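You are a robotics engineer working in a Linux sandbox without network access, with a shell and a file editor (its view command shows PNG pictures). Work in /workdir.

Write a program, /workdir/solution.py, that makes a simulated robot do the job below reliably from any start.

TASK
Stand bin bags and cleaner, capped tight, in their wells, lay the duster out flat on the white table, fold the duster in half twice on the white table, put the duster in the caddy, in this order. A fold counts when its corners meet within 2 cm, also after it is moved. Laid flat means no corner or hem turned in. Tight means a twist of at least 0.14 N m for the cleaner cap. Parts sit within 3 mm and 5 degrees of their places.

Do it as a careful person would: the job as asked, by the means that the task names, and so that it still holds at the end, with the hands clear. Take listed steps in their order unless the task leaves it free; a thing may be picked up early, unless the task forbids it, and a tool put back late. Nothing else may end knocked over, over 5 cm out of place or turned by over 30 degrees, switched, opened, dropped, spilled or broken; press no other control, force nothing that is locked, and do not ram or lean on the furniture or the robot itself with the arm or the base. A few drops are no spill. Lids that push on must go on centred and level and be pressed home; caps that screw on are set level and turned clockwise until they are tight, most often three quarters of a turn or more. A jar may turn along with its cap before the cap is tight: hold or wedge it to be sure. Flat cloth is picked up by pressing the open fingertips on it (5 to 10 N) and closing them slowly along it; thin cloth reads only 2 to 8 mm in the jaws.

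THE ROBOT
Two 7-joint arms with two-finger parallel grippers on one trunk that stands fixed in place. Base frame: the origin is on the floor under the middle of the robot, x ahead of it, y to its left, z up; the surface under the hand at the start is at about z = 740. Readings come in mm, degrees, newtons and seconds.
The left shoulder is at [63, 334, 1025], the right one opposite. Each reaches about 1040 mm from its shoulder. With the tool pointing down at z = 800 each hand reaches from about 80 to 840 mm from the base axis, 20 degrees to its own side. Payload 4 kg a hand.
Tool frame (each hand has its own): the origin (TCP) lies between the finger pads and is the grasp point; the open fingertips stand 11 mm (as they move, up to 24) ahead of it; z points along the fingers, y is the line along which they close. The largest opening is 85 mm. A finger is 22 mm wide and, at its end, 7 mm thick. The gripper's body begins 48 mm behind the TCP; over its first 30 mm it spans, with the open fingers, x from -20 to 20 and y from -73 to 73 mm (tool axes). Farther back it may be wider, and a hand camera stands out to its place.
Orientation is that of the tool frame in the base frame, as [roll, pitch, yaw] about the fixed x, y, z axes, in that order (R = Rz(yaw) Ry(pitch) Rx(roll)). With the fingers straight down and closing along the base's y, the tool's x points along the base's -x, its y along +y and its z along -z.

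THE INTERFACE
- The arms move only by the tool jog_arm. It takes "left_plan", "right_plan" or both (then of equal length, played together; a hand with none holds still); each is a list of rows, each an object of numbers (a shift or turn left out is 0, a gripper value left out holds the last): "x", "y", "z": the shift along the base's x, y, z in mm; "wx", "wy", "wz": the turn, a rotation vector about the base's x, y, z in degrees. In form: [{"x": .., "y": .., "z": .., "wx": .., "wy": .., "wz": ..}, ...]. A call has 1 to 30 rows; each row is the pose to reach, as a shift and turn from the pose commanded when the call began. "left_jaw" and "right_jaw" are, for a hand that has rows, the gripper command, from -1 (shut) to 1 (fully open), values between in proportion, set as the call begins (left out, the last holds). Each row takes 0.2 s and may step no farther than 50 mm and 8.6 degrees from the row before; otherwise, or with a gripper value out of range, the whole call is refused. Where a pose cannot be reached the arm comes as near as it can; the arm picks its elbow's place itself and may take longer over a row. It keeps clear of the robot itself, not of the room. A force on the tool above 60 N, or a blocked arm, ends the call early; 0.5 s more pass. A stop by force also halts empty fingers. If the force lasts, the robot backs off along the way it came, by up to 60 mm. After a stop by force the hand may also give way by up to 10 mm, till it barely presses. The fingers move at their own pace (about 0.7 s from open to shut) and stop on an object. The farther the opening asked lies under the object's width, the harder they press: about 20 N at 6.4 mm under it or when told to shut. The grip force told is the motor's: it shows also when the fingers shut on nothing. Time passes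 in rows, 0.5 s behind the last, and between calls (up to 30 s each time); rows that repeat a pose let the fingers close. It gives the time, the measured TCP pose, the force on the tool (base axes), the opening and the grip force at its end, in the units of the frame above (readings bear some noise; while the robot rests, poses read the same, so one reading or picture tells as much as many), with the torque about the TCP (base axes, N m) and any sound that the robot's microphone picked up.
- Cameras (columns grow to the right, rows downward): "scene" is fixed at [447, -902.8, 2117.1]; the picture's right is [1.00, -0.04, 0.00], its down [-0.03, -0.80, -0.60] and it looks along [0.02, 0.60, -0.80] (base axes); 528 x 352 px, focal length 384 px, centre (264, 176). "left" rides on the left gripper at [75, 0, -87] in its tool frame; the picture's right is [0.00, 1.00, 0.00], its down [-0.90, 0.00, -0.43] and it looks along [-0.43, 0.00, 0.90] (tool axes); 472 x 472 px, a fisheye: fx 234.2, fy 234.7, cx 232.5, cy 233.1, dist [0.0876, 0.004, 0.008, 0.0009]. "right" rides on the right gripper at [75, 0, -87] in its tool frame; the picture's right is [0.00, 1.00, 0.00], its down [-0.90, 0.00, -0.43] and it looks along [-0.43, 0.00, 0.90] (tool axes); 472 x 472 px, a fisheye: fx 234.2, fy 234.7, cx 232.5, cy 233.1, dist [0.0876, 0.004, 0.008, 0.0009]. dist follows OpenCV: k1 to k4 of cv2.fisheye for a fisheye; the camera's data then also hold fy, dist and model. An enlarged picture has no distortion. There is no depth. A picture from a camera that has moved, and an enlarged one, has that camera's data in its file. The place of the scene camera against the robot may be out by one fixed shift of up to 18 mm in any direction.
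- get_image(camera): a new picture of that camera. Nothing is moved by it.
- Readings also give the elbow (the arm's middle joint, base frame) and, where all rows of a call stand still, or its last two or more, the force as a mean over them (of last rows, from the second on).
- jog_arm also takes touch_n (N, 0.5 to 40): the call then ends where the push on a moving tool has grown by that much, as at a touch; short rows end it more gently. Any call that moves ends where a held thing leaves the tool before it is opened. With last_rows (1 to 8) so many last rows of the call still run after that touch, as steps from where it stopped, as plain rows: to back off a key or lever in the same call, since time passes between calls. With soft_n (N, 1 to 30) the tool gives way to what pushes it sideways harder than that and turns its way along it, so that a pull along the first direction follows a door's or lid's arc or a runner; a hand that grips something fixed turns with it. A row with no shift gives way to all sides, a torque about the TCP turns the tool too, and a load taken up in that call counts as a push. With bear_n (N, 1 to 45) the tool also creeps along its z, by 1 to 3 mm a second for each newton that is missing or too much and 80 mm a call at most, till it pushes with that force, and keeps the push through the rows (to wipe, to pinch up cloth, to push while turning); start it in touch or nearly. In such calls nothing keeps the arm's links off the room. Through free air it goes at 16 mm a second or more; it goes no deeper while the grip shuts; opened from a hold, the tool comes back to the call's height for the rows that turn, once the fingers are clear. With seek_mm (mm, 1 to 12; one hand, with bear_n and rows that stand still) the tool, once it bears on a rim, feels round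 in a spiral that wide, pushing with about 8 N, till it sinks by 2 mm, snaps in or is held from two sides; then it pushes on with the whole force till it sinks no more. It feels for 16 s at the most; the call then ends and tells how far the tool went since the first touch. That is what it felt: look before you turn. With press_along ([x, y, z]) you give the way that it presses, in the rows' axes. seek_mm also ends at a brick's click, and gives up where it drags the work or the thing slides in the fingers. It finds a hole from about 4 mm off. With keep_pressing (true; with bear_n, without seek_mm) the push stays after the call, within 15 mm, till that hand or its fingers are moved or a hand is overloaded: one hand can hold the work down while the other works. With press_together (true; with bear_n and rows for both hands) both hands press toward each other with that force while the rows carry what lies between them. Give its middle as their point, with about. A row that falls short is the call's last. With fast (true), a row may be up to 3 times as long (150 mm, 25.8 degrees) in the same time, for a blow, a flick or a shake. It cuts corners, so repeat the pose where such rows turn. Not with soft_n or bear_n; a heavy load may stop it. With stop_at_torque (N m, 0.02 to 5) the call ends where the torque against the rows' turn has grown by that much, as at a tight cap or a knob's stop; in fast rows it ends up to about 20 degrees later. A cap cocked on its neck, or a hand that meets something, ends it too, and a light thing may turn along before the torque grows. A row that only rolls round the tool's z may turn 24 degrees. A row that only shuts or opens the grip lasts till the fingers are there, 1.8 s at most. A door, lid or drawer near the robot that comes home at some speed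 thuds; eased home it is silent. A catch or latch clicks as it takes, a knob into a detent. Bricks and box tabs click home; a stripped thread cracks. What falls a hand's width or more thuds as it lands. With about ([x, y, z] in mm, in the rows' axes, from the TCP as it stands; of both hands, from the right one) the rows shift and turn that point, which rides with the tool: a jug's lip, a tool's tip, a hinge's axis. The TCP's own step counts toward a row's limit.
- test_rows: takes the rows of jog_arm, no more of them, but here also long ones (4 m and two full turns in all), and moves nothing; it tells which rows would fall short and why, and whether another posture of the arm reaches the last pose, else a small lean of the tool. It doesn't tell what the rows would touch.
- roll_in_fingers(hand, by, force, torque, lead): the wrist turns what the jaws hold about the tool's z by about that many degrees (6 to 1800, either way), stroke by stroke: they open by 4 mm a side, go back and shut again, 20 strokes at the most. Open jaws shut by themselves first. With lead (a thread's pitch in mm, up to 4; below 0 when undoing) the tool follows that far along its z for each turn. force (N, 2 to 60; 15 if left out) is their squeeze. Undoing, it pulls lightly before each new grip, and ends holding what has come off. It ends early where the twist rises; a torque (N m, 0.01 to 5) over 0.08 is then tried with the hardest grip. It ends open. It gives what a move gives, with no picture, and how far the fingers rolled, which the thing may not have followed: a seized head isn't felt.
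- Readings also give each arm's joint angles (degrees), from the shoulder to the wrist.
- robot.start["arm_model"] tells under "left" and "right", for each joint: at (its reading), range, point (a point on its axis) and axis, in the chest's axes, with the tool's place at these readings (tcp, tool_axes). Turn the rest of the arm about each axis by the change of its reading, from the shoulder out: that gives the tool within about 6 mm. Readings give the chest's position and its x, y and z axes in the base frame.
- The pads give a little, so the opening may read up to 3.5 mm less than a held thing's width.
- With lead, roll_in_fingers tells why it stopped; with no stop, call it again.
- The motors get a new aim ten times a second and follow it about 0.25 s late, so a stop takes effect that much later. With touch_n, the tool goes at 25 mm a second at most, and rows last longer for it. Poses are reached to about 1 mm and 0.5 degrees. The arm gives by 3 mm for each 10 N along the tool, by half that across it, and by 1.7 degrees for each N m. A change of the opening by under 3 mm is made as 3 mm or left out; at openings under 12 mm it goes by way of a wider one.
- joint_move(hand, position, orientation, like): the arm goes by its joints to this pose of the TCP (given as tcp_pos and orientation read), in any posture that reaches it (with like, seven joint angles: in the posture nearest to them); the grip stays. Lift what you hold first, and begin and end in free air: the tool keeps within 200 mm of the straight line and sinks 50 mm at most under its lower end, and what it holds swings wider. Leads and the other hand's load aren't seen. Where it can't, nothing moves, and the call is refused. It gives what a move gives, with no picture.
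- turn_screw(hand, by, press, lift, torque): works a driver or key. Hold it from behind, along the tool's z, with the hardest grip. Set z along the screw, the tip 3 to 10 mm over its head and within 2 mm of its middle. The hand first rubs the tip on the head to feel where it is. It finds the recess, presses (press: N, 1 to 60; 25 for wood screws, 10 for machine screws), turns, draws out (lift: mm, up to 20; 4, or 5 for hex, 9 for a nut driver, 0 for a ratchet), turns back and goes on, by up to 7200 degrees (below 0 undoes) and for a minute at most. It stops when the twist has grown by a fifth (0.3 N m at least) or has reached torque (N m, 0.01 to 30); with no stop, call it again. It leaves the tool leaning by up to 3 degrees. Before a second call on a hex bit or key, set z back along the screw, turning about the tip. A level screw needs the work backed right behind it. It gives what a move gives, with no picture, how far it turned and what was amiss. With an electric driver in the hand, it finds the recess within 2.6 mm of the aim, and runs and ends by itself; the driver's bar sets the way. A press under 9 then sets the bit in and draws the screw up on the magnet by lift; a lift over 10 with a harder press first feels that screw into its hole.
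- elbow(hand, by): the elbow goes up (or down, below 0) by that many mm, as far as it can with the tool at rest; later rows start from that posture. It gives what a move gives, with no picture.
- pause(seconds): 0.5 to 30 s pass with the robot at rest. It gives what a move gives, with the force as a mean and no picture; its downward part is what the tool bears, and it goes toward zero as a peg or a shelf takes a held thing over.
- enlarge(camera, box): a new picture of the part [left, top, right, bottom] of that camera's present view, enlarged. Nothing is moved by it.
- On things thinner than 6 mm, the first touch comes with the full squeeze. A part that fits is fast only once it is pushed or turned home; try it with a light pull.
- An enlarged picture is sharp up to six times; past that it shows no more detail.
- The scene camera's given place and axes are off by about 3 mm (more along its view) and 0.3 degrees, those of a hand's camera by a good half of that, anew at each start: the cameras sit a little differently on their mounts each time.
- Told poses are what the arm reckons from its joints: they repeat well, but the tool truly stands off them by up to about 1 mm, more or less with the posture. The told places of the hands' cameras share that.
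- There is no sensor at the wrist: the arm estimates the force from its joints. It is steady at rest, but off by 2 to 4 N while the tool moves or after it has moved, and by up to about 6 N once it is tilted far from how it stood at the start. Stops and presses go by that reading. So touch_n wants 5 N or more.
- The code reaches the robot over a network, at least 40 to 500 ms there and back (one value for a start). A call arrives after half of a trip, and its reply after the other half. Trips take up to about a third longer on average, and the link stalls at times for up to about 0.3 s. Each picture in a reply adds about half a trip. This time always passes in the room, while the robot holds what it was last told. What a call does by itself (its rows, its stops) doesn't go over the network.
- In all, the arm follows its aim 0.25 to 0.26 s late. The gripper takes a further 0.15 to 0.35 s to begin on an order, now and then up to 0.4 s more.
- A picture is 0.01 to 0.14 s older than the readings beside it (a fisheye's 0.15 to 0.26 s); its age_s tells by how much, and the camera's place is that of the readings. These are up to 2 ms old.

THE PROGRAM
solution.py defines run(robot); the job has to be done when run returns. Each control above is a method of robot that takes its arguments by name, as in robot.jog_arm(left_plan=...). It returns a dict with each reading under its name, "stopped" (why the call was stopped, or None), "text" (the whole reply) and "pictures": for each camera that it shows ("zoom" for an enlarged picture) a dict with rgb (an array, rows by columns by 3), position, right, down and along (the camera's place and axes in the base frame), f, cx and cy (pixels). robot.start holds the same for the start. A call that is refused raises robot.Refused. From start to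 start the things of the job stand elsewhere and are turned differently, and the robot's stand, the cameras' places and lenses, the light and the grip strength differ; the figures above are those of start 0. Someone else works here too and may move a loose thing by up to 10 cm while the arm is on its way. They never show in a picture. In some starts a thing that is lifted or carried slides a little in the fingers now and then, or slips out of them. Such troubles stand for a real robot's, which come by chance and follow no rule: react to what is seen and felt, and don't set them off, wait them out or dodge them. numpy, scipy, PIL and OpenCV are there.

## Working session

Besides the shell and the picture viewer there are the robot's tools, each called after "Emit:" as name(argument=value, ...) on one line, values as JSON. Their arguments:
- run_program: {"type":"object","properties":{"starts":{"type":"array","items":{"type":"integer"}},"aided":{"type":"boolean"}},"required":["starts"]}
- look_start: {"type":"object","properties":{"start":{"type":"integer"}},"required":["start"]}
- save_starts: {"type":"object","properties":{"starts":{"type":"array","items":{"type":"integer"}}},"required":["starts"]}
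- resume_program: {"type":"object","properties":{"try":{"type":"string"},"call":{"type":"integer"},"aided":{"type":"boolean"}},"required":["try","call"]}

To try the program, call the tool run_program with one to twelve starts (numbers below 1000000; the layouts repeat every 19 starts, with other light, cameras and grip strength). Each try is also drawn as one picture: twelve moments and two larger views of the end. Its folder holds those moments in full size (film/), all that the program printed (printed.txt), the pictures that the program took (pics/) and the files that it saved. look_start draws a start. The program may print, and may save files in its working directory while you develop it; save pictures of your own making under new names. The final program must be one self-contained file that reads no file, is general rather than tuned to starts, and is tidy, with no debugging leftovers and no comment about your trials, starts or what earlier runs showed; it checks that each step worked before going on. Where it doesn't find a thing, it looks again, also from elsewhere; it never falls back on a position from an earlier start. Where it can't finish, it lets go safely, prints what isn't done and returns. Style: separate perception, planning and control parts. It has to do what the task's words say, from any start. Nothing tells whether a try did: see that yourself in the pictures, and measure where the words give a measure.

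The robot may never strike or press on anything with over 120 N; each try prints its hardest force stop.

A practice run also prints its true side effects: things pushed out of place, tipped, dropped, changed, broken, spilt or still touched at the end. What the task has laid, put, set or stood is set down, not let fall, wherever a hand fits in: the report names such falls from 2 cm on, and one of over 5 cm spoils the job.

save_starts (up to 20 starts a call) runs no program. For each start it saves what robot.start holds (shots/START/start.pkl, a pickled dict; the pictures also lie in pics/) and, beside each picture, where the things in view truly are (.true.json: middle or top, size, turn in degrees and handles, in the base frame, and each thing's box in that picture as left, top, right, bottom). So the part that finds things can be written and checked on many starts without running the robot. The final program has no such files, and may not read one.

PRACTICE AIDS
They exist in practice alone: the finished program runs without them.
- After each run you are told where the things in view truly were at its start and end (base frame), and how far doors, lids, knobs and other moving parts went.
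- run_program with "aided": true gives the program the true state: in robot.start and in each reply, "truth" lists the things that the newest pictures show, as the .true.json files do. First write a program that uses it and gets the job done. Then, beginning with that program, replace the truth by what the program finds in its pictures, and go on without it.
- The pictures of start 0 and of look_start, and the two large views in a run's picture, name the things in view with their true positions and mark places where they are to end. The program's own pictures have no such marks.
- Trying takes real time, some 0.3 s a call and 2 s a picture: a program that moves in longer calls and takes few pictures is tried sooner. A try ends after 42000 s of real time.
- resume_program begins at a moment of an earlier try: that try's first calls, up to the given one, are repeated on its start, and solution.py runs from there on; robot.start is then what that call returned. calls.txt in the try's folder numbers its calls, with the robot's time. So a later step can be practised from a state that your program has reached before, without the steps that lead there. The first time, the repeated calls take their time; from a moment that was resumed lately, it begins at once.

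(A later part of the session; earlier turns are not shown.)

```bash
cd /workdir && grep -n "60 N\|force" runs/096_start1322/log.txt | head -8 | cut -c1-330; echo; sed -n '/c60 /,/c140 /p' runs/096_start1322/log.txt | cut -c1-230 | head -120
```

```text
47:    c66 t=113.4 jog_arm touch_n=7 |r n=7 p=[443.8,-76.5,859.7] f=[-1.7,-0.7,1.0] tz=0.05 o=50.4 g=35.5 j=[27,33,-10,100,8,48,-55] !! stopped in row 4 (right hand): the force on the tool changed by as much as was asked; the commanded pose now lies on the row's line, as far along as the tool got # [[480,370,750],[571,235,746],[
92:    c121 t=190.6 jog_arm touch_n=7 |r n=5 p=[409.8,-130.2,776.7] f=[-0.4,-0.1,0.1] tz=0.04 o=34.0 g=37.4 j=[20,38,-14,114,17,29,-1] !! stopped in row 4 (right hand): the force on the tool changed by as much as was asked; the commanded pose now lies on the row's line, as far along as the tool got # [[480,370,750],[571,235,746]
93:    c122 t=192.3 jog_arm bear_n=6 |r n=3 p=[411.0,-129.8,776.3] f=[-1.7,0.2,1.5] tz=0.03 o=34.0 g=37.7 j=[20,38,-14,114,17,29,-1] !! stops so far: 1, the hardest at 60 N | stopped in row 3 (right hand): the force on the tool passed its limit at 60 N (the readings are from after the stop); the commanded pose is now the measure
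94:    c123 t=193.7 jog_arm right_jaw=0.32 |r n=2 p=[411.0,-129.6,776.4] f=[-1.0,1.2,-0.9] tz=0.03 o=56.0 g=0.0 j=[20,38,-14,114,17,29,-1] !! stops so far: 1, the hardest at 60 N # [[480,370,750],[571,235,746],[595,259,793],[688,455,743]] open=0.34 top=797
95:    c124 t=195.9 jog_arm  |r n=7 p=[410.6,-129.4,959.5] f=[-0.2,-1.1,-1.8] tz=-0.04 o=56.0 g=0.1 j=[14,19,-21,102,8,60,8] !! stops so far: 1, the hardest at 60 N # [[480,370,750],[571,235,746],[595,259,793],[688,455,743]] open=0.34 top=797
96:    c125 t=199.4 jog_arm right_jaw=1.0 |r n=12 p=[445.4,-532.6,972.8] f=[-1.7,-0.3,1.1] tz=0.03 o=85.1 g=0.0 j=[-27,21,2,95,-1,64,29] !! stops so far: 1, the hardest at 60 N # [[480,370,750],[571,235,746],[595,259,793],[688,455,743]] open=0.34 top=797
97:    c128 t=201.9 jog_arm right_jaw=1.0 |r n=7 p=[444.4,-361.0,973.1] f=[-0.2,-1.7,-0.3] tz=0.22 o=85.1 g=0.1 j=[-8,15,-4,103,1,62,4] !! stops so far: 1, the hardest at 60 N # [[480,370,750],[571,235,746],[595,259,793],[688,455,743]] open=0.34 top=797
98:    c131 t=204.4 jog_arm right_jaw=1.0 |r n=7 p=[445.5,-192.3,972.7] f=[-0.6,-0.8,-0.2] tz=-0.04 o=85.1 g=0.1 j=[12,18,-9,99,3,63,-23] !! stops so far: 1, the hardest at 60 N # [[480,370,750],[571,235,746],[595,259,793],[688,455,743]] open=0.34 top=797

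    c60 t=103.4 jog_arm touch_n=10 |r n=2 p=[414.5,-429.9,842.1] f=[-0.8,1.5,0.5] tz=0.08 o=76.4 g=0.1 j=[-20,26,-6,118,5,36,-4] # [[480,370,750],[571,235,746],[595,259,793],[688,455,743]] open=0.34 top=797
    c61 t=105.2 jog_arm right_jaw=-1.0 |r n=3 p=[414.6,-430.1,842.6] f=[-1.1,1.4,2.5] tz=0.07 o=47.7 g=36.6 j=[-20,26,-6,118,5,36,-4] # [[480,370,750],[571,235,746],[595,259,793],[688,455,743]] open=0.34 top=797
    c62 t=109.3 jog_arm  |r n=17 p=[442.2,-80.6,863.3] f=[-1.4,-2.8,15.5] tz=-0.09 o=48.8 g=34.4 j=[28,33,-8,99,7,49,-54] # [[480,370,750],[571,235,746],[595,259,793],[688,455,743]] open=0.34 top=797
    c63 t=110.2 jog_arm  |r n=1 p=[441.5,-81.9,863.4] f=[-1.9,-5.8,28.3] tz=-0.14 o=48.8 g=34.6 j=[27,32,-9,100,7,48,-54] # [[480,370,750],[571,235,746],[595,259,793],[688,455,743]] open=0.34 top=797
    c64 t=111.0 jog_arm  |r n=1 p=[441.1,-80.9,863.2] f=[-2.5,-7.7,42.2] tz=-0.04 o=48.8 g=34.1 j=[27,32,-10,100,8,49,-56] # [[480,370,750],[571,235,746],[595,259,793],[688,455,743]] open=0.34 top=797
    c65 t=111.9 jog_arm  |r n=1 p=[442.1,-79.6,862.3] f=[-1.4,-7.7,50.2] tz=0.04 o=49.6 g=36.6 j=[26,32,-10,100,8,48,-55] # [[480,370,750],[571,235,746],[595,259,793],[688,455,743]] open=0.34 top=797
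    c66 t=113.4 jog_arm touch_n=7 |r n=7 p=[443.8,-76.5,859.7] f=[-1.7,-0.7,1.0] tz=0.05 o=50.4 g=35.5 j=[27,33,-10,100,8,48,-55] !! stopped in row 4 (right hand): the force on the tool changed by as much as was asked; the command
[66 t=113 r=98] Trouble: the cleaner bottle has slid in the fingers.
    c67 t=114.9 jog_arm  |r n=4 p=[443.4,-77.5,959.2] f=[-0.7,1.9,-3.0] tz=0.02 o=50.4 g=37.4 j=[26,25,-11,92,5,63,-53] # [[480,370,750],[571,235,746],[595,259,793],[688,455,743]] open=0.34 top=797
    c68 t=117.1 jog_arm  |r n=8 p=[443.3,-77.0,871.3] f=[-2.3,1.0,-2.1] tz=0.04 o=50.4 g=37.4 j=[27,32,-10,98,7,50,-54] # [[480,370,750],[571,235,746],[595,259,793],[688,455,743]] open=0.34 top=797
    c69 t=118.0 jog_arm  |r n=1 p=[443.3,-77.9,872.0] f=[-2.2,0.9,-1.7] tz=0.05 o=50.4 g=38.0 j=[27,32,-10,99,7,50,-54] # [[480,370,750],[571,235,746],[595,259,793],[688,455,743]] open=0.34 top=797
    c70 t=118.8 jog_arm  |r n=1 p=[443.7,-76.8,871.9] f=[-2.2,-0.5,-2.7] tz=0.05 o=50.4 g=38.2 j=[26,32,-10,98,6,50,-54] # [[480,370,750],[571,235,746],[595,259,793],[688,455,743]] open=0.34 top=797
    c71 t=119.7 jog_arm  |r n=1 p=[443.4,-77.9,872.5] f=[-1.9,0.3,-2.6] tz=0.03 o=50.4 g=38.1 j=[27,32,-10,99,7,50,-54] # [[480,370,750],[571,235,746],[595,259,793],[688,455,743]] open=0.34 top=797
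    c72 t=121.4 jog_arm touch_n=7 |r n=5 p=[444.0,-77.4,860.0] f=[-1.2,0.1,1.1] tz=0.08 o=50.4 g=37.8 j=[27,33,-9,99,7,48,-54] # [[480,370,750],[571,235,746],[595,259,793],[688,455,743]] open=0.34 top=797
    c73 t=122.6 jog_arm bear_n=6 |r n=3 p=[444.1,-77.4,860.0] f=[-1.1,0.5,5.1] tz=0.07 o=50.4 g=38.1 j=[27,33,-9,99,7,48,-54] # [[480,370,750],[571,235,746],[595,259,793],[688,455,743]] open=0.34 top=797
    c74 t=124.5 jog_arm right_jaw=0.7 |r n=2 p=[443.9,-77.8,860.1] f=[-0.5,-0.2,1.3] tz=0.04 o=72.8 g=0.4 j=[27,33,-9,99,7,48,-54] # [[480,370,750],[571,235,746],[595,259,793],[688,455,743]] open=0.34 top=797
    c75 t=126.0 jog_arm  |r n=4 p=[442.7,-78.7,957.9] f=[-1.9,-0.8,-0.1] tz=0.17 o=72.8 g=0.0 j=[26,25,-10,91,5,64,-53] # [[480,370,750],[571,235,746],[595,259,793],[688,455,743]] open=0.34 top=797
    c76 t=129.0 jog_arm right_jaw=1.0 |r n=12 p=[363.3,-348.5,848.5] f=[-0.8,0.3,1.4] tz=0.02 o=84.7 g=0.2 j=[-6,19,-2,129,2,32,2] # [[480,370,750],[571,235,746],[595,259,793],[688,455,743]] open=0.34 top=797
    c79 t=132.2 jog_arm right_jaw=0.41 |r n=10 p=[437.8,-348.2,795.6] f=[-2.3,1.5,1.9] tz=0.06 o=60.0 g=0.1 j=[-4,32,-2,118,2,29,1] # [[480,370,750],[571,235,746],[595,259,793],[688,455,743]] open=0.34 top=797
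    c80 t=133.1 jog_arm  |r n=1 p=[437.9,-348.2,796.0] f=[-2.2,1.6,2.1] tz=0.05 o=60.0 g=0.0 j=[-4,32,-2,118,2,29,1] # [[480,370,750],[571,235,746],[595,259,793],[688,455,743]] open=0.34 top=797
    c81 t=134.9 jog_arm touch_n=10 |r n=1 p=[437.1,-348.0,766.4] f=[-1.1,0.9,0.9] tz=0.03 o=60.0 g=0.2 j=[-4,36,-2,120,2,24,1] # [[480,370,750],[571,235,746],[595,259,793],[688,455,743]] open=0.34 top=797
    c82 t=137.0 jog_arm right_jaw=-1.0 |r n=3 p=[436.8,-348.0,766.1] f=[-1.1,1.0,0.7] tz=0.02 o=0.0 g=30.3 j=[-4,37,-2,120,2,24,1] # [[480,370,750],[571,235,746],[595,259,793],[688,455,743]] open=0.34 top=797
    c83 t=138.8 jog_arm right_jaw=0.36 |r n=2 p=[436.8,-348.0,766.1] f=[-1.1,0.9,0.7] tz=0.02 o=58.0 g=0.2 j=[-4,37,-2,120,2,24,1] # [[480,370,750],[571,235,746],[595,259,793],[688,455,743]] open=0.34 top=797
[83 t=139 r=121] Trouble: the fingers did not close on the cleaner cap.
    c84 t=140.9 jog_arm  |r n=7 p=[437.3,-347.7,960.8] f=[-2.5,1.5,0.9] tz=-0.04 o=58.0 g=0.1 j=[-5,15,-3,106,1,59,2] # [[480,370,750],[571,235,746],[595,259,793],[688,455,743]] open=0.34 top=797
    c85 t=143.6 jog_arm right_jaw=1.0 |r n=7 p=[362.3,-348.7,848.6] f=[-1.9,-0.2,0.5] tz=0.14 o=84.7 g=0.0 j=[-6,19,-2,129,1,32,3] # [[480,370,750],[571,235,746],[595,259,793],[688,455,743]] open=0.34 top=797
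[86 t=144 r=125] RIMS cleaner cap [ 438. -348.  761.] [ -2.4 -12.9   0. ] 0.0
    c87 t=147.1 jog_arm right_jaw=1.0 |r n=13 p=[379.7,-396.5,849.2] f=[-1.0,0.5,-0.7] tz=-0.02 o=84.7 g=0.0 j=[-14,21,-3,125,2,34,50] # [[480,370,750],[571,235,746],[595,259,793],[688,455,743]] open=0.34 top=797
[88 t=147 r=129] RIMS cleaner cap [ 438. -348.  761.] [-20.  -14.2   0. ] 0.0
    c89 t=150.1 jog_arm right_jaw=1.0 |r n=10 p=[445.8,-532.2,972.8] f=[-0.9,1.2,-0.1] tz=-0.04 o=84.7 g=0.0 j=[-22,21,8,94,-3,65,31] # [[480,370,750],[571,235,746],[595,259,793],[688,455,743]] open=0.34 top=797
    c92 t=152.8 jog_arm right_jaw=1.0 |r n=7 p=[444.8,-361.7,973.2] f=[-0.9,-0.6,-0.8] tz=-0.03 o=84.7 g=0.0 j=[-3,15,3,103,-1,62,6] # [[480,370,750],[571,235,746],[595,259,793],[688,455,743]] open=0.34 top=797
    c95 t=155.3 jog_arm right_jaw=1.0 |r n=7 p=[444.9,-191.7,972.8] f=[-2.2,-1.0,0.4] tz=0.01 o=84.7 g=0.0 j=[17,18,-4,100,1,62,-21] # [[480,370,750],[571,235,746],[595,259,793],[688,455,743]] open=0.34 top=797
    c98 t=157.8 jog_arm right_jaw=1.0 |r n=7 p=[444.7,-22.2,972.7] f=[-1.0,0.2,0.0] tz=-0.07 o=84.7 g=0.0 j=[34,29,-6,82,3,69,-41] # [[480,370,750],[571,235,746],[595,259,793],[688,455,743]] open=0.34 top=797
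    c101 t=162.0 jog_arm right_jaw=1.0 |r n=12 p=[383.0,-300.7,849.0] f=[-1.5,-0.2,-0.7] tz=0.11 o=84.7 g=0.0 j=[6,21,1,125,0,34,-5] # [[480,370,750],[571,235,746],[595,259,793],[688,455,743]] open=0.34 top=797
    c103 t=164.6 jog_arm right_jaw=1.0 |r n=8 p=[385.3,-294.1,849.7] f=[-2.2,1.5,0.1] tz=0.0 o=84.7 g=0.1 j=[6,21,0,125,0,34,-6] # [[480,370,750],[571,235,746],[595,259,793],[688,455,743]] open=0.34 top=797
    c106 t=167.8 jog_arm right_jaw=0.41 |r n=10 p=[459.8,-295.0,795.2] f=[-2.1,0.5,-0.8] tz=0.07 o=60.0 g=0.0 j=[5,34,1,114,-1,32,-4] # [[480,370,750],[571,235,746],[595,259,793],[688,455,743]] open=0.34 top=797
    c107 t=168.6 jog_arm  |r n=1 p=[459.6,-295.1,796.4] f=[-2.1,0.0,-1.0] tz=0.05 o=60.0 g=0.0 j=[5,34,1,114,-1,32,-4] # [[480,370,750],[571,235,746],[595,259,793],[688,455,743]] open=0.34 top=797
    c108 t=169.5 jog_arm  |r n=1 p=[460.9,-294.1,796.4] f=[-2.4,-0.3,-2.0] tz=0.04 o=60.0 g=0.0 j=[5,34,1,114,-1,32,-4] # [[480,370,750],[571,235,746],[595,259,793],[688,455,743]] open=0.34 top=797
    c109 t=170.3 jog_arm  |r n=1 p=[459.5,-294.9,795.4] f=[-1.8,-1.3,-1.0] tz=0.07 o=60.0 g=0.1 j=[5,34,1,114,-1,32,-4] # [[480,370,750],[571,235,746],[595,259,793],[688,455,743]] open=0.34 top=797
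    c110 t=172.2 jog_arm touch_n=10 |r n=1 p=[459.9,-295.1,766.7] f=[-1.5,0.1,0.2] tz=0.02 o=60.0 g=0.0 j=[5,38,0,115,-1,27,-4] # [[480,370,750],[571,235,746],[595,259,793],[688,455,743]] open=0.34 top=797
    c111 t=174.5 jog_arm right_jaw=-1.0 |r n=3 p=[460.3,-295.1,766.5] f=[-1.0,-0.1,-0.7] tz=-0.05 o=34.0 g=37.3 j=[5,38,0,115,-1,27,-4] # [[480,370,750],[571,235,746],[595,259,793],[688,455,743]] open=0.34 top=797
    c112 t=179.0 jog_arm  |r n=19 p=[437.5,-151.8,968.1] f=[-0.3,-0.7,0.0] tz=0.11 o=34.0 g=37.8 j=[4,22,-29,98,12,63,49] # [[480,370,750],[571,235,746],[595,259,793],[688,455,743]] open=0.34 top=797
[113 t=179 r=161] RIMS cleaner bottle [444. -77. 880.] [-24.6  -1.4   0. ] 0.21
    c114 t=181.7 jog_arm  |r n=9 p=[391.2,-130.8,968.1] f=[-0.7,2.6,-0.9] tz=0.05 o=34.0 g=37.7 j=[14,17,-21,103,7,62,7] # [[480,370,750],[571,235,746],[595,259,793],[688,455,743]] open=0.34 top=797
[115 t=182 r=164] RIMS cleaner bottle [444. -77. 880.] [  5.8 -22.5   0. ] 0.3
[115 t=182 r=164] Trouble: the bottle is not where it was set down.
    c116 t=182.8 jog_arm  |r n=1 p=[390.1,-130.6,959.5] f=[-0.2,1.3,0.0] tz=0.11 o=34.0 g=37.5 j=[14,18,-21,104,8,60,6] # [[480,370,750],[571,235,746],[595,259,793],[688,455,743]] open=0.34 top=797
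    c117 t=186.5 jog_arm  |r n=15 p=[410.8,-130.3,780.2] f=[-3.3,-0.4,0.2] tz=0.14 o=34.0 g=36.9 j=[19,38,-14,114,17,30,0] # [[480,370,750],[571,235,746],[595,259,793],[688,455,743]] open=0.34 top=797
    c118 t=187.4 jog_arm  |r n=1 p=[410.6,-130.7,779.7] f=[-1.5,-1.0,1.0] tz=0.19 o=34.0 g=37.7 j=[20,38,-14,114,17,31,-1] # [[480,370,750],[571,235,746],[595,259,793],[688,455,743]] open=0.34 top=797
    c119 t=188.2 jog_arm  |r n=1 p=[409.5,-131.2,780.3] f=[-2.0,-0.5,0.3] tz=0.16 o=34.0 g=36.7 j=[20,37,-14,114,17,31,-1] # [[480,370,750],[571,235,746],[595,259,793],[688,455,743]] open=0.34 top=797
    c120 t=189.1 jog_arm  |r n=1 p=[410.7,-130.2,779.3] f=[-1.7,-1.4,0.4] tz=0.18 o=34.0 g=37.1 j=[20,38,-14,114,17,31,-1] # [[480,370,750],[571,235,746],[595,259,793],[688,455,743]] open=0.34 top=797
    c121 t=190.6 jog_arm touch_n=7 |r n=5 p=[409.8,-130.2,776.7] f=[-0.4,-0.1,0.1] tz=0.04 o=34.0 g=37.4 j=[20,38,-14,114,17,29,-1] !! stopped in row 4 (right hand): the force on the tool changed by as much as was asked; the comma
    c122 t=192.3 jog_arm bear_n=6 |r n=3 p=[411.0,-129.8,776.3] f=[-1.7,0.2,1.5] tz=0.03 o=34.0 g=37.7 j=[20,38,-14,114,17,29,-1] !! stops so far: 1, the hardest at 60 N | stopped in row 3 (right hand): the force on the tool passe
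    c123 t=193.7 jog_arm right_jaw=0.32 |r n=2 p=[411.0,-129.6,776.4] f=[-1.0,1.2,-0.9] tz=0.03 o=56.0 g=0.0 j=[20,38,-14,114,17,29,-1] !! stops so far: 1, the hardest at 60 N # [[480,370,750],[571,235,746],[595,259,793],[688,455,
    c124 t=195.9 jog_arm  |r n=7 p=[410.6,-129.4,959.5] f=[-0.2,-1.1,-1.8] tz=-0.04 o=56.0 g=0.1 j=[14,19,-21,102,8,60,8] !! stops so far: 1, the hardest at 60 N # [[480,370,750],[571,235,746],[595,259,793],[688,455,743]] open=0.3
    c125 t=199.4 jog_arm right_jaw=1.0 |r n=12 p=[445.4,-532.6,972.8] f=[-1.7,-0.3,1.1] tz=0.03 o=85.1 g=0.0 j=[-27,21,2,95,-1,64,29] !! stops so far: 1, the hardest at 60 N # [[480,370,750],[571,235,746],[595,259,793],[688,455,74
    c128 t=201.9 jog_arm right_jaw=1.0 |r n=7 p=[444.4,-361.0,973.1] f=[-0.2,-1.7,-0.3] tz=0.22 o=85.1 g=0.1 j=[-8,15,-4,103,1,62,4] !! stops so far: 1, the hardest at 60 N # [[480,370,750],[571,235,746],[595,259,793],[688,455,743
    c131 t=204.4 jog_arm right_jaw=1.0 |r n=7 p=[445.5,-192.3,972.7] f=[-0.6,-0.8,-0.2] tz=-0.04 o=85.1 g=0.1 j=[12,18,-9,99,3,63,-23] !! stops so far: 1, the hardest at 60 N # [[480,370,750],[571,235,746],[595,259,793],[688,455,7
    c134 t=206.9 jog_arm right_jaw=1.0 |r n=7 p=[444.9,-22.3,973.6] f=[-1.9,-0.1,1.7] tz=-0.03 o=85.1 g=0.1 j=[31,29,-11,82,6,69,-43] !! stops so far: 1, the hardest at 60 N # [[480,370,750],[571,235,746],[595,259,793],[688,455,74
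    c137 t=209.7 jog_arm right_jaw=1.0 |r n=6 p=[374.5,-108.2,968.1] f=[-0.6,1.6,0.1] tz=0.08 o=85.1 g=0.1 j=[26,16,-12,104,4,61,-39] !! stops so far: 1, the hardest at 60 N # [[480,370,750],[571,235,746],[595,259,793],[688,455,74
[138 t=210 r=192] RIMS cleaner bottle [ 449. -108.  880.] [0.7 0.  0. ] 0.72
    c139 t=212.4 jog_arm right_jaw=0.79 |r n=7 p=[449.7,-108.8,914.6] f=[-0.5,0.2,-0.4] tz=-0.04 o=76.4 g=0.1 j=[18,28,-17,97,10,56,-8] !! stops so far: 1, the hardest at 60 N # [[480,370,750],[571,235,746],[595,259,793],[688,455,
    c140 t=213.3 jog_arm  |r n=1 p=[449.6,-107.2,915.0] f=[0.0,0.1,-0.2] tz=-0.02 o=76.4 g=0.1 j=[18,28,-17,97,10,56,-8] !! stops so far: 1, the hardest at 60 N # [[480,370,750],[571,235,746],[595,259,793],[688,455,743]] open=0.34
```

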